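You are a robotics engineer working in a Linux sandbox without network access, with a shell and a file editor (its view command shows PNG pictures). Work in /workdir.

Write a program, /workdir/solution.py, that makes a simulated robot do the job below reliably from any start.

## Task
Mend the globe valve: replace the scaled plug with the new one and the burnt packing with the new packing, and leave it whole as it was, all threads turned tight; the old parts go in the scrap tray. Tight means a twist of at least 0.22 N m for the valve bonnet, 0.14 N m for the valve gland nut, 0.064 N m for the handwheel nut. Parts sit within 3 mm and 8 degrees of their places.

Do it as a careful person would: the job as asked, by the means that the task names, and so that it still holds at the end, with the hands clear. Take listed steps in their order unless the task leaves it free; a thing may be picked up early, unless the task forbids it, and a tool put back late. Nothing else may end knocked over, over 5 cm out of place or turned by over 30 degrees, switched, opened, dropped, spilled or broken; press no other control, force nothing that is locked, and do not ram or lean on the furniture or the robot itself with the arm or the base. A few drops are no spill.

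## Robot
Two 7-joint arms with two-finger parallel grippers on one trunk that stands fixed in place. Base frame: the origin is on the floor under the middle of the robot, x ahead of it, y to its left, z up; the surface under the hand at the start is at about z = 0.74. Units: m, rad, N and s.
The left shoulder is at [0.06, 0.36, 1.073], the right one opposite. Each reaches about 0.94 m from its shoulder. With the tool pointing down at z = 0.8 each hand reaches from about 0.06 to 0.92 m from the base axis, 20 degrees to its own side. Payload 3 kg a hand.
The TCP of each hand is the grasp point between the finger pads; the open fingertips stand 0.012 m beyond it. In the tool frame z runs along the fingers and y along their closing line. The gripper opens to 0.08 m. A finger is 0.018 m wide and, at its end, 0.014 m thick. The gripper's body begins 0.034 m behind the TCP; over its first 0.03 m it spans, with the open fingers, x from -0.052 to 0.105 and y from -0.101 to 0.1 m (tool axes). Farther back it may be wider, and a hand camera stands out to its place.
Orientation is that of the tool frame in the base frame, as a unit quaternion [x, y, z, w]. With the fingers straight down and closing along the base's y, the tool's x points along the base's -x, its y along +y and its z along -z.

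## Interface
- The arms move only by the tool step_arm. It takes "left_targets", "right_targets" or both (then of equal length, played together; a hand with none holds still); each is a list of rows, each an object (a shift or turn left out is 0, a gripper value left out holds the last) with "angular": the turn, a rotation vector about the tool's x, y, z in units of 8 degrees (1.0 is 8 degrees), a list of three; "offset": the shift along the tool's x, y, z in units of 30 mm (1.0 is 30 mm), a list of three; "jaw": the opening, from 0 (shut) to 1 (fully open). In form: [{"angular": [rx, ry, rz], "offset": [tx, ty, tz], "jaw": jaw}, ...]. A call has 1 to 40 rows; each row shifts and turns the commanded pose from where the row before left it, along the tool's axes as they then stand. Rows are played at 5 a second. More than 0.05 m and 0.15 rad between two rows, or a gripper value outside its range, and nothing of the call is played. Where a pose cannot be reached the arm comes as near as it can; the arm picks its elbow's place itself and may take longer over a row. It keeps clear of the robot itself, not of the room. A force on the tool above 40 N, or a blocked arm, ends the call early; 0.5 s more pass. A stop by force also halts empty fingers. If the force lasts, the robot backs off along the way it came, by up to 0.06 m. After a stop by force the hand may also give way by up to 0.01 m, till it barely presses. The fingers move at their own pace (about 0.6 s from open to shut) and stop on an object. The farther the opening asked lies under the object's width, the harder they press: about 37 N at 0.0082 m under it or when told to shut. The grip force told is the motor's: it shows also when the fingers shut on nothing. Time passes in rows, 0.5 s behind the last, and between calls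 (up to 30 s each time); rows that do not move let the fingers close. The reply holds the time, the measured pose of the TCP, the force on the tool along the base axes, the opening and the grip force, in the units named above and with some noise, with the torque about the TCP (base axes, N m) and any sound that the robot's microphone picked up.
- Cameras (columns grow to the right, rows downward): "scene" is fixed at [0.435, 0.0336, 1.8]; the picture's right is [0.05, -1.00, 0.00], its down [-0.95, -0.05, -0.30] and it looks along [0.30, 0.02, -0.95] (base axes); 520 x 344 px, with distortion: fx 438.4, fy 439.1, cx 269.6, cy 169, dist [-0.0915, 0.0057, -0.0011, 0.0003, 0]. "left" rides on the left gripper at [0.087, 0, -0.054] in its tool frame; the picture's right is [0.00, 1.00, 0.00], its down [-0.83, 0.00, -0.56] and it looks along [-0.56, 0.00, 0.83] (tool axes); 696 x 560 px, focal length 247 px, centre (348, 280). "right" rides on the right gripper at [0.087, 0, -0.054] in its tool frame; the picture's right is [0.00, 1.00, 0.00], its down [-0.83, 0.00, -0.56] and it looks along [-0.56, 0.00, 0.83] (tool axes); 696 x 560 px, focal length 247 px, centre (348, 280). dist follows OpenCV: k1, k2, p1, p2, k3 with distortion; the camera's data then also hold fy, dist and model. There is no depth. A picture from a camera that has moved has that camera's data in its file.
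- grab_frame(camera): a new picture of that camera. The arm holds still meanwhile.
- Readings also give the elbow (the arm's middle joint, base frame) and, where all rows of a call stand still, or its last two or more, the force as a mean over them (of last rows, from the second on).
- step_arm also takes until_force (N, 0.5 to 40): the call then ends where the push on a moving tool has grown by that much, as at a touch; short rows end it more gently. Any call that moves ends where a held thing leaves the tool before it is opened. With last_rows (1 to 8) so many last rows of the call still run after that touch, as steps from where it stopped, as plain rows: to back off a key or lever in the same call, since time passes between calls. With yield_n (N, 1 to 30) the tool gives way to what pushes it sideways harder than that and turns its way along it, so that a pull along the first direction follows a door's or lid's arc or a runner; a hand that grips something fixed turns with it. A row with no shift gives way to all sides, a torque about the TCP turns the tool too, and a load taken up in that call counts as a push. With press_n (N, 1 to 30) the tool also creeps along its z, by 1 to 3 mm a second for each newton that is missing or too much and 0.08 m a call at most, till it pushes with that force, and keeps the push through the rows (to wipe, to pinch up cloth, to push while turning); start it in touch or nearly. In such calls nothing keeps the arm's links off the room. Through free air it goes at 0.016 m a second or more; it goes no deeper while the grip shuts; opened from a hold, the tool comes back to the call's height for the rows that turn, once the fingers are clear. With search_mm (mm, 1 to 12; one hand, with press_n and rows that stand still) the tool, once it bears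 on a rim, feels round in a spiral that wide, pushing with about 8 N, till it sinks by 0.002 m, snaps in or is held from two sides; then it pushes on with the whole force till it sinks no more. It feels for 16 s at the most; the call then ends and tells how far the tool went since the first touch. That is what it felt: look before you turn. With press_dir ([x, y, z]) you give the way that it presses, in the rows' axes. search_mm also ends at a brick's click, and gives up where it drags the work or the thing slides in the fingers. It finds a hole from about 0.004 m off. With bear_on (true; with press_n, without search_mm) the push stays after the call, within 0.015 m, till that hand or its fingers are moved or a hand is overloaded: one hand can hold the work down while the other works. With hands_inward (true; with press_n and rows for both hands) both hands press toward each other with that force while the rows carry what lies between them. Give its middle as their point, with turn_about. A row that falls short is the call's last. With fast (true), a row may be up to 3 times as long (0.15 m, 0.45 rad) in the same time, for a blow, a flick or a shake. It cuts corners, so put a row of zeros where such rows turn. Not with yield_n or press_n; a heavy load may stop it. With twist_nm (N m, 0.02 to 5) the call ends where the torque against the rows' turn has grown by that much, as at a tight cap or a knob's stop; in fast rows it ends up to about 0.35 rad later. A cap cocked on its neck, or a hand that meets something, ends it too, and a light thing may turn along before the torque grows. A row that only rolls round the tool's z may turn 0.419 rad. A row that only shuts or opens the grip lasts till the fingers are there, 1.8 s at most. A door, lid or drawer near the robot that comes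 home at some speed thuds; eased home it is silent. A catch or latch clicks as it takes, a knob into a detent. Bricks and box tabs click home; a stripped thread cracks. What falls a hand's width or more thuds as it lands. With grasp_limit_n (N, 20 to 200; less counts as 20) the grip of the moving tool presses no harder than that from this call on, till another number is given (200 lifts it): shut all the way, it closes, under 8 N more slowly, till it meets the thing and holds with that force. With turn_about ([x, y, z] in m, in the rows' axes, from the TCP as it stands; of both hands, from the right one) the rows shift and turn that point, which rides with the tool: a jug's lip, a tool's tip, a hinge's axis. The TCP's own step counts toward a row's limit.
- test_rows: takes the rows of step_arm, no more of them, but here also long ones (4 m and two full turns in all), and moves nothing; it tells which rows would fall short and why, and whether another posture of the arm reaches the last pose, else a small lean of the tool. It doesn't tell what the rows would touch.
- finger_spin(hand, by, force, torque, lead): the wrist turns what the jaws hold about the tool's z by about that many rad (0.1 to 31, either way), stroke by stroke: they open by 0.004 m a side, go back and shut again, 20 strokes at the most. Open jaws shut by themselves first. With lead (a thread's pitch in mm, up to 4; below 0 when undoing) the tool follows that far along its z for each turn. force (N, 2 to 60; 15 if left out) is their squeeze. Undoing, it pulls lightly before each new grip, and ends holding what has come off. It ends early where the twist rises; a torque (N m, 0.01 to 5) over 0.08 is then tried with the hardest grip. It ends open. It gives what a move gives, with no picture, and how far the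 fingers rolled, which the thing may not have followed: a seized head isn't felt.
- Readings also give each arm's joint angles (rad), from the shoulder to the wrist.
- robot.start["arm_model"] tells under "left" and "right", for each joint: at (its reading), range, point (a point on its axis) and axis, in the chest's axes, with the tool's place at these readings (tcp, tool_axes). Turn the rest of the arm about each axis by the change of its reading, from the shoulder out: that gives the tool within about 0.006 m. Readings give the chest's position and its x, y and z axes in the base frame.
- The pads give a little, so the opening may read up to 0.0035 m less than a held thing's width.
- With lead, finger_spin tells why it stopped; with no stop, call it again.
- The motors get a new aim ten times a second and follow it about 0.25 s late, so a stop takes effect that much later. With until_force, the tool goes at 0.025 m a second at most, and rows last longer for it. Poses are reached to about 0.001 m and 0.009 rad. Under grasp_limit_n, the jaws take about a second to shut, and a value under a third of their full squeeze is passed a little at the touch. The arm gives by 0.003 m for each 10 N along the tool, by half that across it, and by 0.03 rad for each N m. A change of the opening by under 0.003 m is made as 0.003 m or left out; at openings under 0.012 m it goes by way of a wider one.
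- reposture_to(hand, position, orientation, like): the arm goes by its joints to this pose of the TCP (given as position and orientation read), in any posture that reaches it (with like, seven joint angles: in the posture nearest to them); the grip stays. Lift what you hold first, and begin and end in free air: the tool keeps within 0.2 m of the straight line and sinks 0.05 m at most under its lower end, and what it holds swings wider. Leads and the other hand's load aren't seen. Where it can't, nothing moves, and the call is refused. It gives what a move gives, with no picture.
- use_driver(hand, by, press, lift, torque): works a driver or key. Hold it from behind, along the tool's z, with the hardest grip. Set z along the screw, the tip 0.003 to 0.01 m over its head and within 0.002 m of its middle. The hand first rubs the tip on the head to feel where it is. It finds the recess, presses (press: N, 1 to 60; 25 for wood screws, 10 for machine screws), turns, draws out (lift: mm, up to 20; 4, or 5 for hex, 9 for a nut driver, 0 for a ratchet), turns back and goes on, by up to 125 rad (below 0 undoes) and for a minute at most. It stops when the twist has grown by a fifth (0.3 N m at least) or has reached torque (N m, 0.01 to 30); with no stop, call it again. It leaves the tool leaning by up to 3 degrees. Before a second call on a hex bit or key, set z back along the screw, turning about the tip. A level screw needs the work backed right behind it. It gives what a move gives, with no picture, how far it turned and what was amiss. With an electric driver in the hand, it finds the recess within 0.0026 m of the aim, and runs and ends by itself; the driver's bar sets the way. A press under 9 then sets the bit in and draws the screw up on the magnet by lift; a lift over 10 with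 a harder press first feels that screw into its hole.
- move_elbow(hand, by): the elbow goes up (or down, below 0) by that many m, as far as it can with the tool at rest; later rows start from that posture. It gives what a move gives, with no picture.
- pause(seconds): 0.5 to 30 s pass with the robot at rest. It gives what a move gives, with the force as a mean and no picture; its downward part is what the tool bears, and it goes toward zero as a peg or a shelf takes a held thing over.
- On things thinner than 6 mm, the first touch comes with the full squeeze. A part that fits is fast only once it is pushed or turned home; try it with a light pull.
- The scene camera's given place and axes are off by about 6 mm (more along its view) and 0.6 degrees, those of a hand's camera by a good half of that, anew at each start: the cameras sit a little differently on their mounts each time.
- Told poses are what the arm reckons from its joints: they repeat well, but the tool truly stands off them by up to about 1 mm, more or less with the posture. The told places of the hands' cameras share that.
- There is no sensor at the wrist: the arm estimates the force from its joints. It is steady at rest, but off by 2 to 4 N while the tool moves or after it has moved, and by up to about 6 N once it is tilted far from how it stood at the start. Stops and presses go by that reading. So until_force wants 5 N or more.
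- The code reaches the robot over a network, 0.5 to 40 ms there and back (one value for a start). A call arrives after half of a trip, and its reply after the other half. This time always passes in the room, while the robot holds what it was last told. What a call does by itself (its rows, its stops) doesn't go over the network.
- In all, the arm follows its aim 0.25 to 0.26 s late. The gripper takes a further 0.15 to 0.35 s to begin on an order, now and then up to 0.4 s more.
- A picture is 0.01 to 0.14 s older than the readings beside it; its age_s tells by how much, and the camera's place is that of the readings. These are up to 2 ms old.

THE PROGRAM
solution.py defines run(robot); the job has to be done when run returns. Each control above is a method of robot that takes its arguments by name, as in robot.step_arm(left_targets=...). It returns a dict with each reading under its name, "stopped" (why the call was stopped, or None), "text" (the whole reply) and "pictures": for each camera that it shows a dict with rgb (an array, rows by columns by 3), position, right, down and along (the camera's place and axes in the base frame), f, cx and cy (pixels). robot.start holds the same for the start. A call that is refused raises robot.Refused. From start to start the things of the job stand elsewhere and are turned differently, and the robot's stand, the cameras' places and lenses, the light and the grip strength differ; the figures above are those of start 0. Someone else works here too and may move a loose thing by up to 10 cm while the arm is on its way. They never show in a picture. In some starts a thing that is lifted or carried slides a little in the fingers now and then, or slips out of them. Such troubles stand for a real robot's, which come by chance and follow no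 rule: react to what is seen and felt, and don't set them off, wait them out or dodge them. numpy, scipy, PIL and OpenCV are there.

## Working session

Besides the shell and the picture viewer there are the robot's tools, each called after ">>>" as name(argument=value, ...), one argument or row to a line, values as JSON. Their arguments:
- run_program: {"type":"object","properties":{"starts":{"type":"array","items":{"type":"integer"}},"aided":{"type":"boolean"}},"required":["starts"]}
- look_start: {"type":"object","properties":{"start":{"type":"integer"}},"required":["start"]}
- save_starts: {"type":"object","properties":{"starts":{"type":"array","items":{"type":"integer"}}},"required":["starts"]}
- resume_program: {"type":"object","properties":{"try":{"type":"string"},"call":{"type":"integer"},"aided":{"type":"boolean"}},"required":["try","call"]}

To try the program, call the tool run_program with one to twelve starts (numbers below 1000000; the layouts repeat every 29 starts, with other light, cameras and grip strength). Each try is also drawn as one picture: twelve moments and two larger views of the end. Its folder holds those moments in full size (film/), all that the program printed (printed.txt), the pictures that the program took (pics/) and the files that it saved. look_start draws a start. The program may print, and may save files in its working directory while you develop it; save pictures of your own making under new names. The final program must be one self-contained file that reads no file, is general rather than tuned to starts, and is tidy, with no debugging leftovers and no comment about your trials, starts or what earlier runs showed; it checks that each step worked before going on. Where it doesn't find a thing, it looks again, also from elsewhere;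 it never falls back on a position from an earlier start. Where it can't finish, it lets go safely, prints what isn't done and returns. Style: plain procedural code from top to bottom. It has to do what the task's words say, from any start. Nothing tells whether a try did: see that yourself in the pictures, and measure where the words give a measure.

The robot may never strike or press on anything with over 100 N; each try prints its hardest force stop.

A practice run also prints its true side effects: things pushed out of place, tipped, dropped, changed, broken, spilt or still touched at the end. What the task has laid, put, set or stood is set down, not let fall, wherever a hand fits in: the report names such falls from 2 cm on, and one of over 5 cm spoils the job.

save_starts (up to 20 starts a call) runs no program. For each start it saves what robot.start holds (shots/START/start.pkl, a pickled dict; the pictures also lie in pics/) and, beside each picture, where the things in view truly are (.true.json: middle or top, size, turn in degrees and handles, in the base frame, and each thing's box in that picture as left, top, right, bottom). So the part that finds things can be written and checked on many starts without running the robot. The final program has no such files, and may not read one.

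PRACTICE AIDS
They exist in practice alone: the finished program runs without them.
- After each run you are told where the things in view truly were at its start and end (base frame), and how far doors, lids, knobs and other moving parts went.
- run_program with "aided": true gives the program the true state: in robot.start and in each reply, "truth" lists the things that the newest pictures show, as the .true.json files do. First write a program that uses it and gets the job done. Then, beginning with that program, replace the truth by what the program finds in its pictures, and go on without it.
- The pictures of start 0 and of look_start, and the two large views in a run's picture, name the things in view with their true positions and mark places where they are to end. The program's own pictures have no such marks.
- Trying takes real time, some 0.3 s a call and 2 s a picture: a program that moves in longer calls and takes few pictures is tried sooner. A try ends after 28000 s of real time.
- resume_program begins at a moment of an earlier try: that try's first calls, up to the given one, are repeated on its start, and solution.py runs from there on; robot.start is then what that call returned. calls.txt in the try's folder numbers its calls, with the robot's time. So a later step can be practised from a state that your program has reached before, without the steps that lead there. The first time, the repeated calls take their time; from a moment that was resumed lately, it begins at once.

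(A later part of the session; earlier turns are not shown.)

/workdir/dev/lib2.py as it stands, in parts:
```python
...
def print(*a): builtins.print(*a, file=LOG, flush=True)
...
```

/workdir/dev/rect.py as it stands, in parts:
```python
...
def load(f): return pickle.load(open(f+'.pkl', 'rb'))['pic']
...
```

```bash
cd /workdir; cat > dev/lay.py <<'EOF'
import json, glob, pickle, numpy as np
for k in range(29):
    T={}
    for f in glob.glob(f'shots/{k}/pics/*.true.json'):
        d=json.load(open(f)); d=d if isinstance(d,list) else d.get('things',d)
        for t in d: T[t['name']]=t
    def g(n):
        t=T.get(n)
        if not t: return '-'
        c=t.get('centre') or t.get('top'); return f"({c[0]:.3f},{c[1]:.3f},{c[2]:.3f}) y{t['yaw']:.0f} t{t.get('tilt')}"
    print(k,'V',g('red handwheel')[:14],'| plug',g('new plug'),'| pack',g('new packing'),'| tray',g('scrap tray'),'| brd',g('valve spares board'),'| post',g('globe valve leaflet'))
EOF
python dev/lay.py | sed 's/ t0//g'; python - <<'EOF'
import pickle, numpy as np, cv2
ims=[]
for k in (1,3,7,14,24,25):
    c=pickle.load(open(f'/workdir/shots/{k}/start.pkl','rb'))['pictures']['scene']
    xs=np.arange(1.15,0.15,-0.002); ys=np.arange(0.6,-0.6,-0.002)
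    P=np.stack(np.broadcast_arrays(xs[:,None],ys[None,:],0.74),-1)-c['position']
    v=np.stack([P@c['right'],P@c['down'],P@c['along']],-1).reshape(-1,3)
    K=np.array([[c['f'],0,c['cx']],[0,c.get('fy',c['f']),c['cy']],[0,0,1.]])
    uv=cv2.projectPoints(v,np.zeros(3),np.zeros(3),K,np.array(c.get('dist',[0]*5),float))[0].reshape(len(xs),len(ys),2).astype(np.float32)
    im=cv2.remap(c['rgb'],uv[...,0],uv[...,1],cv2.INTER_CUBIC)
    for x in np.arange(0.2,1.11,0.1): r=int((1.15-x)/0.002); im[r,::8]=(0,255,0); cv2.putText(im,f'{x:.1f}',(2,r),0,0.4,(0,255,0))
    cv2.putText(im,str(k),(560,20),0,0.7,(255,255,0),2)
    ims.append(im)
cv2.imwrite('/workdir/pics/m.png',np.vstack([np.hstack(ims[:3]),np.hstack(ims[3:])])[...,::-1])
print(c.keys())
EOF
```

```text
0 V (0.735,0.030,0 | plug (0.866,0.223,0.765) y-129 | pack (0.867,0.365,0.745) y-106 | tray (0.709,-0.191,0.751) y-68 | brd (0.723,0.303,0.750) y-81 | post -
1 V (0.635,-0.020, | plug (0.574,0.220,0.774) y75 | pack (0.648,0.367,0.745) y31 | tray (0.661,-0.273,0.751) y-114 | brd (0.622,0.217,0.750) y-85 | post -
2 V (0.635,0.030,0 | plug (0.761,0.090,0.765) y-78 | pack (0.726,0.356,0.754) y167 | tray (0.659,-0.198,0.751) y-100 | brd (0.644,0.311,0.750) y-74 | post -
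3 V (0.735,0.080,0 | plug (0.679,0.360,0.774) y156 | pack (0.908,0.369,0.745) y25 | tray (0.745,-0.167,0.751) y-54 | brd - | post -
4 V (0.685,0.030,0 | plug (0.821,0.319,0.765) y92 | pack (0.576,0.137,0.745) y3 | tray (0.716,-0.218,0.751) y-74 | brd (0.661,0.311,0.750) y-102 | post -
5 V (0.635,0.030,0 | plug (0.723,0.392,0.774) y55 | pack (0.696,0.257,0.754) y-51 | tray - | brd - | post -
6 V (0.635,0.030,0 | plug (0.680,0.356,0.774) y134 | pack (0.791,0.272,0.745) y-124 | tray (0.668,-0.178,0.751) y-69 | brd (0.641,0.280,0.750) y-96 | post -
7 V (0.635,-0.020, | plug (0.574,0.202,0.774) y-107 | pack (0.755,0.268,0.745) y64 | tray (0.608,-0.223,0.751) y-89 | brd (0.613,0.218,0.750) y-92 | post -
8 V (0.685,-0.120, | plug (0.832,0.174,0.765) y71 | pack (0.773,-0.044,0.745) y-161 | tray - | brd (0.660,0.164,0.750) y-98 | post -
9 V (0.685,-0.070, | plug (0.637,0.198,0.774) y-159 | pack (0.583,0.041,0.745) y-4 | tray - | brd (0.690,0.188,0.750) y-88 | post -
10 V (0.685,-0.120, | plug (0.695,0.234,0.765) y-91 | pack (0.830,0.114,0.745) y-127 t180 | tray - | brd (0.695,0.120,0.750) y-90 | post -
11 V (0.685,-0.070, | plug (0.770,0.205,0.774) y21 | pack (0.600,-0.051,0.745) y22 | tray (0.712,-0.275,0.751) y-69 | brd - | post -
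12 V (0.735,-0.070, | plug (0.744,0.284,0.765) y-152 | pack (0.884,0.230,0.749) y89 t90 | tray - | brd (0.766,0.165,0.750) y-93 | post -
13 V (0.635,-0.020, | plug (0.720,0.233,0.774) y-163 | pack (0.586,0.223,0.754) y32 | tray (0.618,-0.271,0.751) y-80 | brd (0.634,0.237,0.750) y-85 | post -
14 V (0.635,0.080,0 | plug (0.726,0.152,0.765) y87 | pack (0.710,0.199,0.745) y65 | tray (0.600,-0.125,0.751) y-72 | brd (0.639,0.368,0.750) y-75 | post -
15 V (0.635,-0.020, | plug (0.686,0.215,0.774) y-44 | pack (0.734,0.066,0.745) y39 | tray (0.621,-0.259,0.751) y-86 | brd (0.651,0.237,0.750) y-94 | post -
16 V (0.635,0.080,0 | plug (0.772,0.203,0.765) y64 | pack (0.573,0.277,0.754) y-62 | tray (0.604,-0.204,0.751) y-62 | brd (0.631,0.318,0.750) y-84 | post -
17 V (0.685,-0.120, | plug (0.813,0.214,0.774) y110 | pack (0.588,-0.042,0.745) y144 | tray - | brd - | post -
18 V (0.785,-0.070, | plug (0.831,0.306,0.765) y-101 | pack (0.840,0.290,0.745) y157 t180 | tray (0.753,-0.339,0.751) y-79 | brd (0.793,0.173,0.750) y-86 | post -
19 V (0.635,-0.070, | plug (0.752,0.045,0.765) y-112 | pack (0.471,0.004,0.745) y-41 | tray (0.651,-0.316,0.751) y-80 | brd (0.623,0.213,0.750) y-105 | post -
20 V (0.685,0.030,0 | plug (0.758,0.151,0.765) y-65 | pack (0.793,0.376,0.749) y-24 t90 | tray (0.704,-0.181,0.751) y-88 | brd - | post -
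21 V (0.635,-0.120, | plug (0.757,0.224,0.765) y-112 | pack (0.725,0.106,0.754) y-102 | tray (0.660,-0.320,0.751) y-82 | brd (0.634,0.137,0.750) y-87 | post (0.886,-0.129,0.873) y-84
22 V (0.635,-0.070, | plug (0.696,0.060,0.765) y-164 | pack (0.679,0.112,0.754) y-38 | tray (0.623,-0.298,0.751) y-80 | brd (0.645,0.170,0.750) y-90 | post -
23 V (0.685,0.030,0 | plug (0.733,0.137,0.765) y-2 | pack (0.789,0.139,0.745) y153 | tray - | brd - | post -
24 V (0.735,0.030,0 | plug (0.823,0.229,0.753) y172 t79 | pack (0.572,0.085,0.745) y-3 | tray - | brd - | post -
25 V (0.635,-0.070, | plug (0.603,0.105,0.753) y-12 t78 | pack (0.695,0.105,0.754) y59 | tray (0.648,-0.301,0.751) y-70 | brd (0.631,0.196,0.750) y-108 | post -
26 V (0.635,-0.070, | plug (0.763,0.191,0.765) y-47 | pack (0.546,-0.040,0.745) y-50 | tray (0.602,-0.317,0.751) y-108 | brd (0.622,0.166,0.750) y-99 | post -
27 V (0.685,0.030,0 | plug (0.642,0.289,0.774) y-141 | pack (0.741,0.401,0.754) y47 | tray (0.689,-0.211,0.751) y-93 | brd - | post -
28 V (0.635,-0.020, | plug (0.702,0.151,0.774) y86 | pack (0.790,0.329,0.745) y147 | tray - | brd (0.637,0.225,0.750) y-90 | post -
dict_keys(['position', 'right', 'down', 'along', 'f', 'cx', 'cy', 'fy', 'dist', 'model', 'age_s', 'rgb'])
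```

View /workdir/pics/m.png

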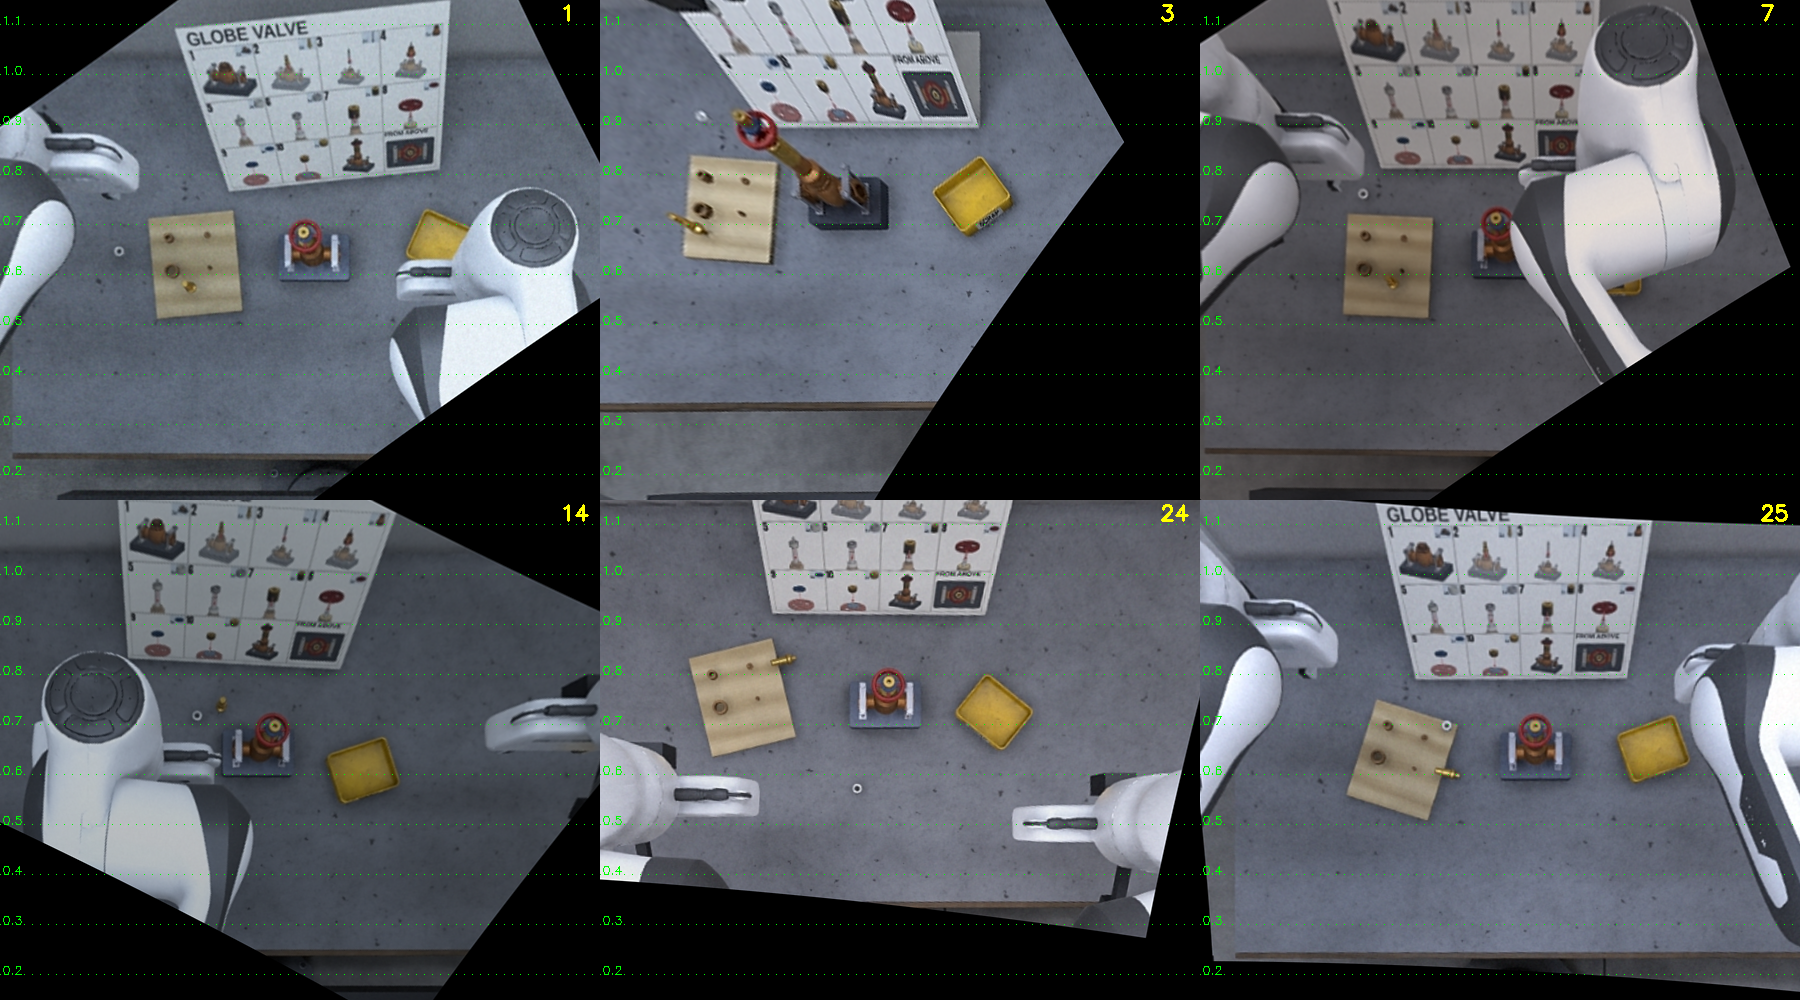

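```bash
cd /workdir; ls; ls dev runs; cat dev/lib2.py
```

```text
dev
pics
runs
shots
solution.py
start0
dev:
kin.py
lay.py
lib0.py
lib1.py
lib2.py
mont.py
rect.py
t1.py
t2.py

runs:
003_start1
004_start1
005_start1
006_start1
007_start1
008_start1
009_start1
010_start1
011_start1
012_start1
013_start1
014_start1
015_start1
016_start1
017_start1
018_start1
018_start2
018_start3
018_start4
019_start1
020_start1
021_start1
022_start1
023_start1
024_start1
025_start1
026_start1
import numpy as np, pickle, time
from scipy.spatial.transform import Rotation as Rot
from PIL import Image
np.set_printoptions(precision=4, suppress=True, linewidth=200)
S = {}
AIM = {}
G = {}
DOWN = np.diag([-1., 1., -1.])
import builtins
LOG = open('log.txt', 'a')
def print(*a): builtins.print(*a, file=LOG, flush=True)
class Fail(Exception): pass
def upd(r):
    S.update({k: v for k, v in r.items() if k != 'pictures'})
    return r
def pose(h):
    return np.array(S[h+'_position']), Rot.from_quat(S[h+'_orientation']).as_matrix()
def frame(att):
    az, tilt, roll = att
    return Rot.from_euler('ZY', [az, -tilt], degrees=True).as_matrix() @ DOWN @ Rot.from_euler('z', roll, degrees=True).as_matrix()
def sync(h, att=None):
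    p, R = pose(h)
    AIM[h] = [p, R, np.array(AIM[h][2] if att is None else att, float)]; CMD[h] = [p, R]
KNOWN = ('time','left_','right_','chest','left joints','right joints')
def brief(tag, h, r=None):
    p, R = pose(h)
    e = np.degrees(Rot.from_matrix(R@frame(AIM[h][2]).T).as_rotvec()).round(1)
    print(f"[{S['time']:.1f}] {h[0]} {tag}: p={p} att={AIM[h][2].round(0)} d={((p-AIM[h][0])*1000).round(1)} e={e} F={S[h+'_contact_force']} M={S[h+'_moment']} w={S[h+'_opening']} gf={S[h+'_finger_force']} q7={S[h+'_joint angles'][6]}")
    if r is not None:
        for l in r['text'].split('\n'):
            if not l.startswith(KNOWN): print('     |', l)
def J(w): return {'jaw': float(np.clip(w/0.08, 0, 1))}
CMD = {}
def row_to(h, p, R, w=None):
    p0, R0 = CMD[h]
    d = np.round(R0.T@(p-p0), 4); a = np.round(Rot.from_matrix(R0.T@R).as_rotvec(), 3)
    CMD[h] = [p0+R0@d, R0@Rot.from_rotvec(a).as_matrix()]
    row = {'offset': (d/0.03).tolist(), 'angular': (a/np.radians(8)).tolist()}
    if w is not None: row.update(J(w))
    return row
def path(h, p1=None, att1=None, step=0.045, ang=0.14, w=None):
    p0, R0, a0 = AIM[h]
    p1 = p0 if p1 is None else np.array(p1, float)
    a1 = a0 if att1 is None else np.array(att1, float)
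    fix = Rot.from_matrix(R0@frame(a0).T).as_rotvec()
    turn = sum(Rot.from_matrix(frame(a0+(a1-a0)*i/8).T@frame(a0+(a1-a0)*(i+1)/8)).magnitude() for i in range(8))+np.linalg.norm(fix)
    n = max(1, int(np.ceil(max(np.linalg.norm(p1-p0)/step, turn/ang)-1e-6)))
    rows = [row_to(h, p0+(p1-p0)*i/n, Rot.from_rotvec(fix*(1-i/n)).as_matrix()@frame(a0+(a1-a0)*i/n), w) for i in range(1, n+1)]
    AIM[h] = [p1, frame(a1), a1]
    return rows
def play(h, rows, tag='', **kw):
    for i in range(0, len(rows), 40):
        r = upd(G['robot'].step_arm(**{h+'_targets': rows[i:i+40]}, **kw))
        short = 'out of reach' in r['text']
        if r['stopped'] or short: break
    brief(f"{tag} {kw or ''}", h, r)
    if short: raise Fail('short')
    if r['stopped']: sync(h)
    return r
def go(h, p=None, att=None, step=0.045, ang=0.14, w=None, **kw):
    return play(h, path(h, p, att, step, ang, w), f'go {None if p is None else np.array(p)}', **kw)
def jaw(h, w, **kw):
    return play(h, [J(w)], f'jaw {w}', **kw)
def repost(h, p, att, like=None):
    kw = {} if like is None else {'like': list(map(float, like))}
    r = upd(G['robot'].reposture_to(hand=h, position=list(map(float, p)), orientation=Rot.from_matrix(frame(att)).as_quat().tolist(), **kw))
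    AIM[h] = [np.array(p, float), frame(att), np.array(att, float)]; CMD[h] = AIM[h][:2]
    brief(f'repost {np.array(p)}', h, r); print('     q', S[h+'_joint angles'])
def snap(cam, name):
    r = upd(G['robot'].grab_frame(camera=cam))
    pic = r['pictures'][cam]
    Image.fromarray(pic['rgb']).save(name+'.png')
    pickle.dump(dict(pic=pic, state={k: v for k, v in r.items() if k != 'pictures'}), open(name+'.pkl', 'wb'))
    return pic
def camlook(target, az, el, dist):
    att = (az, 56-el, 0); R = frame(att)
    cam = np.array(target) - dist*(R@np.array([-0.56, 0, 0.83]))
    return cam - R@np.array([0.087, 0, -0.054]), att
def T1(*names):
    for t in S.get('truth', []):
        if (not names or any(n in t['name'] for n in names)) and 'centre' in t: print('     T', t['name'], t.get('centre'), t['size'], t['yaw'], t.get('tilt'), t.get('foot_top_z'))
def begin(robot, la, ra):
    G['robot'] = robot; upd(robot.start); sync('left', la); sync('right', ra)
    brief('begin', 'left'); brief('begin', 'right')
```

```bash
cd /workdir; cat dev/kin.py dev/rect.py dev/mont.py dev/lay.py; python dev/lay.py
```

```text
def rodr(a, t):
    K = np.array([[0, -a[2], a[1]], [a[2], 0, -a[0]], [-a[1], a[0], 0]])
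    return np.eye(3) + np.sin(t)*K + (1-np.cos(t))*K@K
def fk(M, q):
    R = np.eye(3); t = np.array([0, 0, 1.073]); P = []; A = []
    for i in range(7):
        a = np.array(M['axis'][i]); a = a/np.linalg.norm(a); p = np.array(M['point'][i])
        P.append(R@p+t); A.append(R@a)
        Q = rodr(a, q[i]-M['at'][i])
        t = t + R@(p-Q@p); R = R@Q
    return R@np.array(M['tcp'])+t, R@np.array(M['tool_axes']).T, np.array(P), np.array(A)
def ik(M, p, R, q0, n=80, margin=0.05):
    lo, hi = np.array(M['range']).T
    q = np.clip(np.array(q0, float), lo+margin, hi-margin)
    for _ in range(n):
        pp, RR, P, A = fk(M, q)
        e = np.r_[p-pp, 0.3*Rot.from_matrix(R@RR.T).as_rotvec()]
        if np.linalg.norm(e) < 2e-4: return q
        J = np.vstack([np.cross(A, pp-P).T, 0.3*A.T])
        dq = J.T@np.linalg.solve(J@J.T+1e-4*np.eye(6), e)
        bad = ((q+dq > hi-margin) | (q+dq < lo+margin))
        if bad.any():
            J[:, bad] *= 0.05
            dq = J.T@np.linalg.solve(J@J.T+1e-4*np.eye(6), e); dq[bad] *= 0.05
        q = np.clip(q+dq*min(1, 0.5/np.abs(dq).max()), lo+margin, hi-margin)
    return None
import sys, pickle, numpy as np, cv2
def project(c, P):
    d = np.asarray(P, float) - c['position']
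    z = d@c['along']
    return np.stack([c['cx']+c['f']*(d@c['right'])/z, c['cy']+c['f']*(d@c['down'])/z], -1)
def side(c, V, z0, z1, w, sc=6):
    """picture on the upright plane through V that faces the camera; sc px per mm"""
    n = np.array([V[0]-c['position'][0], V[1]-c['position'][1], 0]); n /= np.linalg.norm(n)
    u = np.array([n[1], -n[0], 0])
    s = np.arange(-w, w, 0.001/sc); z = np.arange(z1, z0, -0.001/sc)
    P = np.array([V[0], V[1], 0]) + s[None, :, None]*u + z[:, None, None]*np.array([0, 0, 1])
    uv = project(c, P).astype(np.float32)
    im = cv2.remap(c['rgb'], uv[..., 0]-0.5, uv[..., 1]-0.5, cv2.INTER_CUBIC)
    for zz in range(int(np.ceil(z0*1000)), int(z1*1000)+1):
        r = int(round((z1*1000-zz)*sc))
        cv2.line(im, (0, r), (14 if zz % 5 == 0 else 6, r), (0, 255, 0), 1)
        if zz % 10 == 0:
            cv2.putText(im, str(zz), (16, r+4), 0, 0.4, (0, 255, 0)); im[max(0, min(r, im.shape[0]-1)), ::6] = (0, 255, 0)
    for ss in range(-int(w*100)*10, int(w*1000)+1, 10):
        k = int(round((ss+w*1000)*sc))
        if 0 <= k < im.shape[1]: im[::6, k] = (0, 255, 255); cv2.putText(im, str(ss), (k-8, 12), 0, 0.4, (0, 255, 255))
    return im
def top(c, V, z, w, sc=6):
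    s = np.arange(w, -w, -0.001/sc)
    P = np.array([V[0], V[1], z]) + s[:, None, None]*np.array([1, 0, 0]) + s[None, :, None]*np.array([0, 1, 0])
    uv = project(c, P).astype(np.float32)
    im = cv2.remap(c['rgb'], uv[..., 0]-0.5, uv[..., 1]-0.5, cv2.INTER_CUBIC)
    for ss in range(-int(w*100)*10, int(w*1000)+1, 10):
        k = int(round((ss+w*1000)*sc))
        if 0 <= k < im.shape[1]: im[::6, k] = (0, 255, 255); im[k, ::6] = (0, 255, 255)
    return im
def load(f): return pickle.load(open(f+'.pkl', 'rb'))['pic']
def save(ims, f='/workdir/pics/m.png'):
    h = max(i.shape[0] for i in ims)
    cv2.imwrite(f, np.hstack([np.pad(i, ((0, h-i.shape[0]), (0, 4), (0, 0))) for i in ims])[..., ::-1])
import sys
from PIL import Image, ImageDraw
# usage: mont.py dir cols scale name[:x0,y0,x1,y1] ...   (pictures are turned by 180 degrees unless the name ends in !)
d=sys.argv[1]; cols=int(sys.argv[2]); sc=float(sys.argv[3])
ims=[]
for a in sys.argv[4:]:
    n,*c=a.split(':')
    rot=not n.endswith('!'); n=n.rstrip('!')
    im=Image.open(f'{d}/{n}.png').convert('RGB')
    if rot: im=im.rotate(180)
    if c: im=im.crop(tuple(map(int,c[0].split(','))))
    im=im.resize((int(im.width*sc),int(im.height*sc)),Image.LANCZOS)
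    ImageDraw.Draw(im).text((3,3),n,fill=(255,255,0))
    ims.append(im)
w=max(i.width for i in ims); h=max(i.height for i in ims)
W=Image.new('RGB',(w*cols,h*((len(ims)+cols-1)//cols)))
for i,im in enumerate(ims): W.paste(im,(w*(i%cols),h*(i//cols)))
W.save('/workdir/pics/m.png')
import json, glob, pickle, numpy as np
for k in range(29):
    T={}
    for f in glob.glob(f'shots/{k}/pics/*.true.json'):
        d=json.load(open(f)); d=d if isinstance(d,list) else d.get('things',d)
        for t in d: T[t['name']]=t
    def g(n):
        t=T.get(n)
        if not t: return '-'
        c=t.get('centre') or t.get('top'); return f"({c[0]:.3f},{c[1]:.3f},{c[2]:.3f}) y{t['yaw']:.0f} t{t.get('tilt')}"
    print(k,'V',g('red handwheel')[:14],'| plug',g('new plug'),'| pack',g('new packing'),'| tray',g('scrap tray'),'| brd',g('valve spares board'),'| post',g('globe valve leaflet'))
0 V (0.735,0.030,0 | plug (0.866,0.223,0.765) y-129 t0 | pack (0.867,0.365,0.745) y-106 t0 | tray (0.709,-0.191,0.751) y-68 t0 | brd (0.723,0.303,0.750) y-81 t0 | post -
1 V (0.635,-0.020, | plug (0.574,0.220,0.774) y75 t0 | pack (0.648,0.367,0.745) y31 t0 | tray (0.661,-0.273,0.751) y-114 t0 | brd (0.622,0.217,0.750) y-85 t0 | post -
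2 V (0.635,0.030,0 | plug (0.761,0.090,0.765) y-78 t0 | pack (0.726,0.356,0.754) y167 t0 | tray (0.659,-0.198,0.751) y-100 t0 | brd (0.644,0.311,0.750) y-74 t0 | post -
3 V (0.735,0.080,0 | plug (0.679,0.360,0.774) y156 t0 | pack (0.908,0.369,0.745) y25 t0 | tray (0.745,-0.167,0.751) y-54 t0 | brd - | post -
4 V (0.685,0.030,0 | plug (0.821,0.319,0.765) y92 t0 | pack (0.576,0.137,0.745) y3 t0 | tray (0.716,-0.218,0.751) y-74 t0 | brd (0.661,0.311,0.750) y-102 t0 | post -
5 V (0.635,0.030,0 | plug (0.723,0.392,0.774) y55 t0 | pack (0.696,0.257,0.754) y-51 t0 | tray - | brd - | post -
6 V (0.635,0.030,0 | plug (0.680,0.356,0.774) y134 t0 | pack (0.791,0.272,0.745) y-124 t0 | tray (0.668,-0.178,0.751) y-69 t0 | brd (0.641,0.280,0.750) y-96 t0 | post -
7 V (0.635,-0.020, | plug (0.574,0.202,0.774) y-107 t0 | pack (0.755,0.268,0.745) y64 t0 | tray (0.608,-0.223,0.751) y-89 t0 | brd (0.613,0.218,0.750) y-92 t0 | post -
8 V (0.685,-0.120, | plug (0.832,0.174,0.765) y71 t0 | pack (0.773,-0.044,0.745) y-161 t0 | tray - | brd (0.660,0.164,0.750) y-98 t0 | post -
9 V (0.685,-0.070, | plug (0.637,0.198,0.774) y-159 t0 | pack (0.583,0.041,0.745) y-4 t0 | tray - | brd (0.690,0.188,0.750) y-88 t0 | post -
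10 V (0.685,-0.120, | plug (0.695,0.234,0.765) y-91 t0 | pack (0.830,0.114,0.745) y-127 t180 | tray - | brd (0.695,0.120,0.750) y-90 t0 | post -
11 V (0.685,-0.070, | plug (0.770,0.205,0.774) y21 t0 | pack (0.600,-0.051,0.745) y22 t0 | tray (0.712,-0.275,0.751) y-69 t0 | brd - | post -
12 V (0.735,-0.070, | plug (0.744,0.284,0.765) y-152 t0 | pack (0.884,0.230,0.749) y89 t90 | tray - | brd (0.766,0.165,0.750) y-93 t0 | post -
13 V (0.635,-0.020, | plug (0.720,0.233,0.774) y-163 t0 | pack (0.586,0.223,0.754) y32 t0 | tray (0.618,-0.271,0.751) y-80 t0 | brd (0.634,0.237,0.750) y-85 t0 | post -
14 V (0.635,0.080,0 | plug (0.726,0.152,0.765) y87 t0 | pack (0.710,0.199,0.745) y65 t0 | tray (0.600,-0.125,0.751) y-72 t0 | brd (0.639,0.368,0.750) y-75 t0 | post -
15 V (0.635,-0.020, | plug (0.686,0.215,0.774) y-44 t0 | pack (0.734,0.066,0.745) y39 t0 | tray (0.621,-0.259,0.751) y-86 t0 | brd (0.651,0.237,0.750) y-94 t0 | post -
16 V (0.635,0.080,0 | plug (0.772,0.203,0.765) y64 t0 | pack (0.573,0.277,0.754) y-62 t0 | tray (0.604,-0.204,0.751) y-62 t0 | brd (0.631,0.318,0.750) y-84 t0 | post -
17 V (0.685,-0.120, | plug (0.813,0.214,0.774) y110 t0 | pack (0.588,-0.042,0.745) y144 t0 | tray - | brd - | post -
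18 V (0.785,-0.070, | plug (0.831,0.306,0.765) y-101 t0 | pack (0.840,0.290,0.745) y157 t180 | tray (0.753,-0.339,0.751) y-79 t0 | brd (0.793,0.173,0.750) y-86 t0 | post -
19 V (0.635,-0.070, | plug (0.752,0.045,0.765) y-112 t0 | pack (0.471,0.004,0.745) y-41 t0 | tray (0.651,-0.316,0.751) y-80 t0 | brd (0.623,0.213,0.750) y-105 t0 | post -
20 V (0.685,0.030,0 | plug (0.758,0.151,0.765) y-65 t0 | pack (0.793,0.376,0.749) y-24 t90 | tray (0.704,-0.181,0.751) y-88 t0 | brd - | post -
21 V (0.635,-0.120, | plug (0.757,0.224,0.765) y-112 t0 | pack (0.725,0.106,0.754) y-102 t0 | tray (0.660,-0.320,0.751) y-82 t0 | brd (0.634,0.137,0.750) y-87 t0 | post (0.886,-0.129,0.873) y-84 t0
22 V (0.635,-0.070, | plug (0.696,0.060,0.765) y-164 t0 | pack (0.679,0.112,0.754) y-38 t0 | tray (0.623,-0.298,0.751) y-80 t0 | brd (0.645,0.170,0.750) y-90 t0 | post -
23 V (0.685,0.030,0 | plug (0.733,0.137,0.765) y-2 t0 | pack (0.789,0.139,0.745) y153 t0 | tray - | brd - | post -
24 V (0.735,0.030,0 | plug (0.823,0.229,0.753) y172 t79 | pack (0.572,0.085,0.745) y-3 t0 | tray - | brd - | post -
25 V (0.635,-0.070, | plug (0.603,0.105,0.753) y-12 t78 | pack (0.695,0.105,0.754) y59 t0 | tray (0.648,-0.301,0.751) y-70 t0 | brd (0.631,0.196,0.750) y-108 t0 | post -
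26 V (0.635,-0.070, | plug (0.763,0.191,0.765) y-47 t0 | pack (0.546,-0.040,0.745) y-50 t0 | tray (0.602,-0.317,0.751) y-108 t0 | brd (0.622,0.166,0.750) y-99 t0 | post -
27 V (0.685,0.030,0 | plug (0.642,0.289,0.774) y-141 t0 | pack (0.741,0.401,0.754) y47 t0 | tray (0.689,-0.211,0.751) y-93 t0 | brd - | post -
28 V (0.635,-0.020, | plug (0.702,0.151,0.774) y86 t0 | pack (0.790,0.329,0.745) y147 t0 | tray - | brd (0.637,0.225,0.750) y-90 t0 | post -
```

```bash
cd /workdir; ls runs/026_start1 runs/022_start1 runs/010_start1 runs/003_start1; sed -n '/^def run/,$p' solution.py | head -120; python - <<'E'
import pickle
s=pickle.load(open('shots/1/start.pkl','rb'))
print(s.keys()); print(s['arm_model']['right']); 
import json,glob
for f in glob.glob('shots/1/pics/*.true.json'):
    print(f); 
    d=json.load(open(f))
    for t in (d if isinstance(d,list) else d['things']): print('  ',t)
E
```

```text
runs/003_start1:
board0.pkl
board0.png
board1.pkl
board1.png
board2.pkl
board2.png
calls.txt
film
film.png
pack0.pkl
pack0.png
pics
plug0.pkl
plug0.png
poster0.pkl
poster0.png
poster1.pkl
poster1.png
poster2.pkl
poster2.png
printed.txt
solution.py
valve0.pkl
valve0.png
valve1.pkl
valve1.png
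valve2.pkl
valve2.png
valve3.pkl
valve3.png
valve4.pkl
valve4.png

runs/010_start1:
calls.txt
d0.pkl
d0.png
d1.pkl
d1.png
d2.pkl
d2.png
d2l.pkl
d2l.png
d3.pkl
d3.png
d3l.pkl
d3l.png
d4.pkl
d4.png
d5.pkl
d5.png
d5l.pkl
d5l.png
d60.pkl
d60.png
d61.pkl
d61.png
d62.pkl
d62.png
d63.pkl
d63.png
d64.pkl
d64.png
d7.pkl
d7.png
d7l.pkl
d7l.png
film
film.png
pics
printed.txt
solution.py

runs/022_start1:
a0.pkl
a0.png
a1.pkl
a1.png
a2.pkl
a2.png
a3.pkl
a3.png
a4.pkl
a4.png
a5.pkl
a5.png
a6.pkl
a6.png
a6l.pkl
a6l.png
b0.pkl
b0.png
calls.txt
film
film.png
log.txt
pics
printed.txt
solution.py

runs/026_start1:
b0.pkl
b0.png
b1.pkl
b1.png
b2.pkl
b2.png
b3.pkl
b3.png
b4.pkl
b4.png
b5.pkl
b5.png
c.pkl
c.png
calls.txt
film
film.png
log.txt
pics
printed.txt
solution.py
w0.pkl
w0.png
w0l.pkl
w0l.png
w1.pkl
w1.png
w2.pkl
w2.png
w3l.pkl
w3l.png
w4.pkl
w4.png
w4l.pkl
w4l.png
w5.pkl
w5.png
def run(robot):
    begin(robot, (-80, 51, 0), (-68, 0, 0))
    x, y = 0.631, -0.020
    h = 'right'
    go(h, [x, y, 0.95])
    go(h, [0.5, -0.1005, 0.95], (0, 0, 0), ang=0.44, w=0.075, fast=True)
    go(h, [0.5, -0.1005, 0.7533], step=0.03)
    jaw(h, 0)
    go(h, [0.5, -0.1005, 0.95], step=0.03)
    go(h, [x+0.0005, y, 0.95], step=0.03)
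    go(h, [x+0.0005, y, 0.935])
    snap(h, 'w0'); snap('left', 'w0l'); T1('handwheel', 'washer', 'spindle')
    go(h, [x+0.0005, y, 0.903], step=0.003, until_force=6)
    snap(h, 'w1'); T1('handwheel', 'washer', 'spindle')
    jaw(h, 0.075)
    go(h, [x, y, 0.96])
    snap(h, 'w2'); T1('handwheel', 'washer', 'spindle')
    go(h, [0.5, -0.201, 0.95], w=0.035)
    go(h, [0.5, -0.201, 0.7564], step=0.03)
    jaw(h, 0)
    go(h, [0.5, -0.201, 0.96])
    z = frame((-80, 84, 0))[:, 2]
    W = np.array([x, y, 0.898])-0.003*z
    repost('left', W-0.1*z, (-80, 84, 0), like=[0.15,0.75,0.21,1.81,1.83,1.16,-2.69])
    go('left', W, step=0.02, until_force=10)
    jaw('left', 0)
    snap('left', 'w3l'); T1('handwheel', 'washer', 'spindle')
    go(h, [x, y, 0.96])
    go(h, [x, y, 0.945], (205, 0, 0), ang=0.44, fast=True)
    snap(h, 'w4'); snap('left', 'w4l'); T1('nut', 'spindle')
    go(h, [x, y, 0.922], step=0.003, until_force=6)
    snap(h, 'w5'); T1('wheel nut', 'spindle')
    for i in range(6):
        p = np.array([x, y, S['right_position'][2]-0.0003])
        r = play(h, path(h, p-[0, 0, 0.0006], (-75, 0, 0), ang=0.41), 'turn')
        snap(h, f'b{i}'); T1('wheel', 'spindle')
        if r['stopped']: break
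        play(h, [J(0.028)]+path(h, None, (205, 0, 0), ang=0.44)+[J(0)], 'back', fast=True)
    r = upd(robot.finger_spin(hand=h, by=14, force=20, torque=0.1, lead=0.8)); brief('spin', h, r)
    snap(h, 'c'); T1('wheel', 'spindle')
    for t in (0.1, 0.13, 0.17, 0.25):
        r = upd(robot.finger_spin(hand=h, by=0.5, force=38, torque=t, lead=0.8)); brief(f'spin {t}', h, r)
        snap(h, 'c'); T1('wheel', 'spindle')
dict_keys(['stopped', 'text', 'time', 'left_position', 'left_orientation', 'left_contact_force', 'left_moment', 'left_opening', 'left_finger_force', 'left_joint angles', 'left_elbow', 'right_position', 'right_orientation', 'right_contact_force', 'right_moment', 'right_opening', 'right_finger_force', 'right_joint angles', 'right_elbow', 'chest position', 'chest axes', 'pictures', 'arm_model'])
{'at': [0.09844, -0.33057, 0.10385, 2.31256, 0.03648, 1.1582, 0.18134], 'range': [[-2.86234, 2.86234], [-1.72788, 1.72788], [-2.86234, 2.86234], [0.10472, 3.03687], [-2.86234, 2.86234], [-0.57596, 3.12414], [-3.64774, 2.07694]], 'point': [[0.06, -0.36, 0.0], [0.06, -0.36, 0.0], [-0.0421, -0.3701, 0.2989], [0.0343, -0.3539, 0.3255], [0.4122, -0.2813, 0.2471], [0.4122, -0.2813, 0.2471], [0.4988, -0.2654, 0.1401]], 'axis': [[0.0, 0.0, 1.0], [-0.0982, 0.9952, 0.0], [-0.3231, -0.0319, 0.9458], [-0.1953, 0.9802, -0.0337], [0.901, 0.1658, -0.4009], [-0.1811, 0.9835, -0.0003], [0.0001, -0.0002, -1.0]], 'slides': [False, False, False, False, False, False, False], 'tcp': [0.4988, -0.2654, 0.0401], 'tool_axes': [[-1.0, -0.0007, -0.0001], [-0.0007, 1.0, -0.0002], [0.0001, -0.0002, -1.0]]}
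shots/1/pics/000_scene.true.json
   {'name': 'new plug', 'centre': [0.574, 0.22, 0.774], 'size': [0.021, 0.021, 0.05], 'yaw': 75.0, 'tilt': 0, 'foot_top_z': [0.749, 0.799], 'box': [204, 144, 212, 155]}
   {'name': 'new packing', 'centre': [0.648, 0.367, 0.745], 'size': [0.017, 0.017, 0.011], 'yaw': 31.0, 'tilt': 0, 'foot_top_z': [0.74, 0.751], 'box': [180, 99, 187, 107]}
   {'name': 'red handwheel', 'centre': [0.635, -0.02, 0.9], 'size': [0.054, 0.054, 0.01], 'yaw': -90.0, 'tilt': 0, 'foot_top_z': [0.895, 0.905], 'box': [288, 157, 313, 181]}
   {'name': 'wheel washer', 'centre': [0.635, -0.02, 0.907], 'size': [0.025, 0.025, 0.004], 'yaw': -90.0, 'tilt': 0, 'foot_top_z': [0.905, 0.909], 'box': [294, 163, 307, 173]}
   {'name': 'valve bonnet', 'centre': [0.635, -0.02, 0.836], 'size': [0.041, 0.041, 0.048], 'yaw': -90.0, 'tilt': 0, 'foot_top_z': [0.812, 0.86], 'box': [289, 171, 307, 187]}
   {'name': 'valve gland nut', 'centre': [0.635, -0.02, 0.868], 'size': [0.029, 0.029, 0.032], 'yaw': -90.0, 'tilt': 0, 'foot_top_z': [0.852, 0.884], 'box': [292, 168, 307, 178]}
   {'name': 'handwheel nut', 'centre': [0.635, -0.02, 0.916], 'size': [0.017, 0.017, 0.013], 'yaw': -90.0, 'tilt': 0, 'foot_top_z': [0.909, 0.922], 'box': [297, 162, 305, 171]}
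   {'name': 'globe scrap', 'top': [0.661, -0.273, 0.744], 'size': [0.114, 0.094], 'yaw': -114.0}
   {'name': 'scrap tray', 'centre': [0.661, -0.273, 0.751], 'size': [0.12, 0.1, 0.022], 'yaw': -114.0, 'tilt': 0, 'foot_top_z': [0.74, 0.762], 'box': [356, 205, 411, 249]}
   {'name': 'valve spares board', 'centre': [0.622, 0.217, 0.75], 'size': [0.17, 0.2, 0.021], 'yaw': -85.0, 'tilt': 0, 'foot_top_z': [0.74, 0.761], 'box': [174, 96, 267, 187]}
   {'name': 'globe valve body', 'centre': [0.635, -0.02, 0.781], 'size': [0.14, 0.09, 0.082], 'yaw': -90.0, 'tilt': 0, 'foot_top_z': [0.74, 0.822], 'box': [265, 157, 328, 216]}
shots/1/pics/000_right.true.json
   {'name': 'new plug', 'centre': [0.574, 0.22, 0.774], 'size': [0.021, 0.021, 0.05], 'yaw': 75.0, 'tilt': 0, 'foot_top_z': [0.749, 0.799], 'box': [619, 218, 654, 236]}
   {'name': 'new packing', 'centre': [0.648, 0.367, 0.745], 'size': [0.017, 0.017, 0.011], 'yaw': 31.0, 'tilt': 0, 'foot_top_z': [0.74, 0.751], 'box': [664, 251, 680, 262]}
   {'name': 'red handwheel', 'centre': [0.635, -0.02, 0.9], 'size': [0.054, 0.054, 0.01], 'yaw': -90.0, 'tilt': 0, 'foot_top_z': [0.895, 0.905], 'box': [500, 286, 545, 319]}
   {'name': 'wheel washer', 'centre': [0.635, -0.02, 0.907], 'size': [0.025, 0.025, 0.004], 'yaw': -90.0, 'tilt': 0, 'foot_top_z': [0.905, 0.909], 'box': [514, 299, 536, 315]}
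   {'name': 'valve bonnet', 'centre': [0.635, -0.02, 0.836], 'size': [0.041, 0.041, 0.048], 'yaw': -90.0, 'tilt': 0, 'foot_top_z': [0.812, 0.86], 'box': [479, 260, 510, 287]}
   {'name': 'valve gland nut', 'centre': [0.635, -0.02, 0.868], 'size': [0.029, 0.029, 0.032], 'yaw': -90.0, 'tilt': 0, 'foot_top_z': [0.852, 0.884], 'box': [494, 276, 524, 301]}
   {'name': 'handwheel nut', 'centre': [0.635, -0.02, 0.916], 'size': [0.017, 0.017, 0.013], 'yaw': -90.0, 'tilt': 0, 'foot_top_z': [0.909, 0.922], 'box': [521, 304, 539, 319]}
   {'name': 'globe scrap', 'top': [0.661, -0.273, 0.744], 'size': [0.114, 0.094], 'yaw': -114.0}
   {'name': 'scrap tray', 'centre': [0.661, -0.273, 0.751], 'size': [0.12, 0.1, 0.022], 'yaw': -114.0, 'tilt': 0, 'foot_top_z': [0.74, 0.762], 'box': [306, 233, 380, 296]}
   {'name': 'valve spares board', 'centre': [0.622, 0.217, 0.75], 'size': [0.17, 0.2, 0.021], 'yaw': -85.0, 'tilt': 0, 'foot_top_z': [0.74, 0.761], 'box': [538, 185, 686, 292]}
   {'name': 'globe valve body', 'centre': [0.635, -0.02, 0.781], 'size': [0.14, 0.09, 0.082], 'yaw': -90.0, 'tilt': 0, 'foot_top_z': [0.74, 0.822], 'box': [433, 229, 525, 284]}
shots/1/pics/000_left.true.json
   {'name': 'new plug', 'centre': [0.574, 0.22, 0.774], 'size': [0.021, 0.021, 0.05], 'yaw': 75.0, 'tilt': 0, 'foot_top_z': [0.749, 0.799], 'box': [338, 140, 351, 155]}
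   {'name': 'new packing', 'centre': [0.648, 0.367, 0.745], 'size': [0.017, 0.017, 0.011], 'yaw': 31.0, 'tilt': 0, 'foot_top_z': [0.74, 0.751], 'box': [417, 185, 428, 196]}
   {'name': 'red handwheel', 'centre': [0.635, -0.02, 0.9], 'size': [0.054, 0.054, 0.01], 'yaw': -90.0, 'tilt': 0, 'foot_top_z': [0.895, 0.905], 'box': [145, 188, 191, 229]}
   {'name': 'wheel washer', 'centre': [0.635, -0.02, 0.907], 'size': [0.025, 0.025, 0.004], 'yaw': -90.0, 'tilt': 0, 'foot_top_z': [0.905, 0.909], 'box': [154, 201, 176, 221]}
   {'name': 'valve bonnet', 'centre': [0.635, -0.02, 0.836], 'size': [0.041, 0.041, 0.048], 'yaw': -90.0, 'tilt': 0, 'foot_top_z': [0.812, 0.86], 'box': [182, 179, 214, 208]}
   {'name': 'valve gland nut', 'centre': [0.635, -0.02, 0.868], 'size': [0.029, 0.029, 0.032], 'yaw': -90.0, 'tilt': 0, 'foot_top_z': [0.852, 0.884], 'box': [167, 189, 198, 216]}
   {'name': 'handwheel nut', 'centre': [0.635, -0.02, 0.916], 'size': [0.017, 0.017, 0.013], 'yaw': -90.0, 'tilt': 0, 'foot_top_z': [0.909, 0.922], 'box': [150, 206, 170, 222]}
   {'name': 'globe scrap', 'top': [0.661, -0.273, 0.744], 'size': [0.114, 0.094], 'yaw': -114.0}
   {'name': 'scrap tray', 'centre': [0.661, -0.273, 0.751], 'size': [0.12, 0.1, 0.022], 'yaw': -114.0, 'tilt': 0, 'foot_top_z': [0.74, 0.762], 'box': [43, 159, 129, 232]}
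   {'name': 'valve spares board', 'centre': [0.622, 0.217, 0.75], 'size': [0.17, 0.2, 0.021], 'yaw': -85.0, 'tilt': 0, 'foot_top_z': [0.74, 0.761], 'box': [286, 105, 389, 231]}
   {'name': 'globe valve body', 'centre': [0.635, -0.02, 0.781], 'size': [0.14, 0.09, 0.082], 'yaw': -90.0, 'tilt': 0, 'foot_top_z': [0.74, 0.822], 'box': [166, 156, 260, 209]}
```

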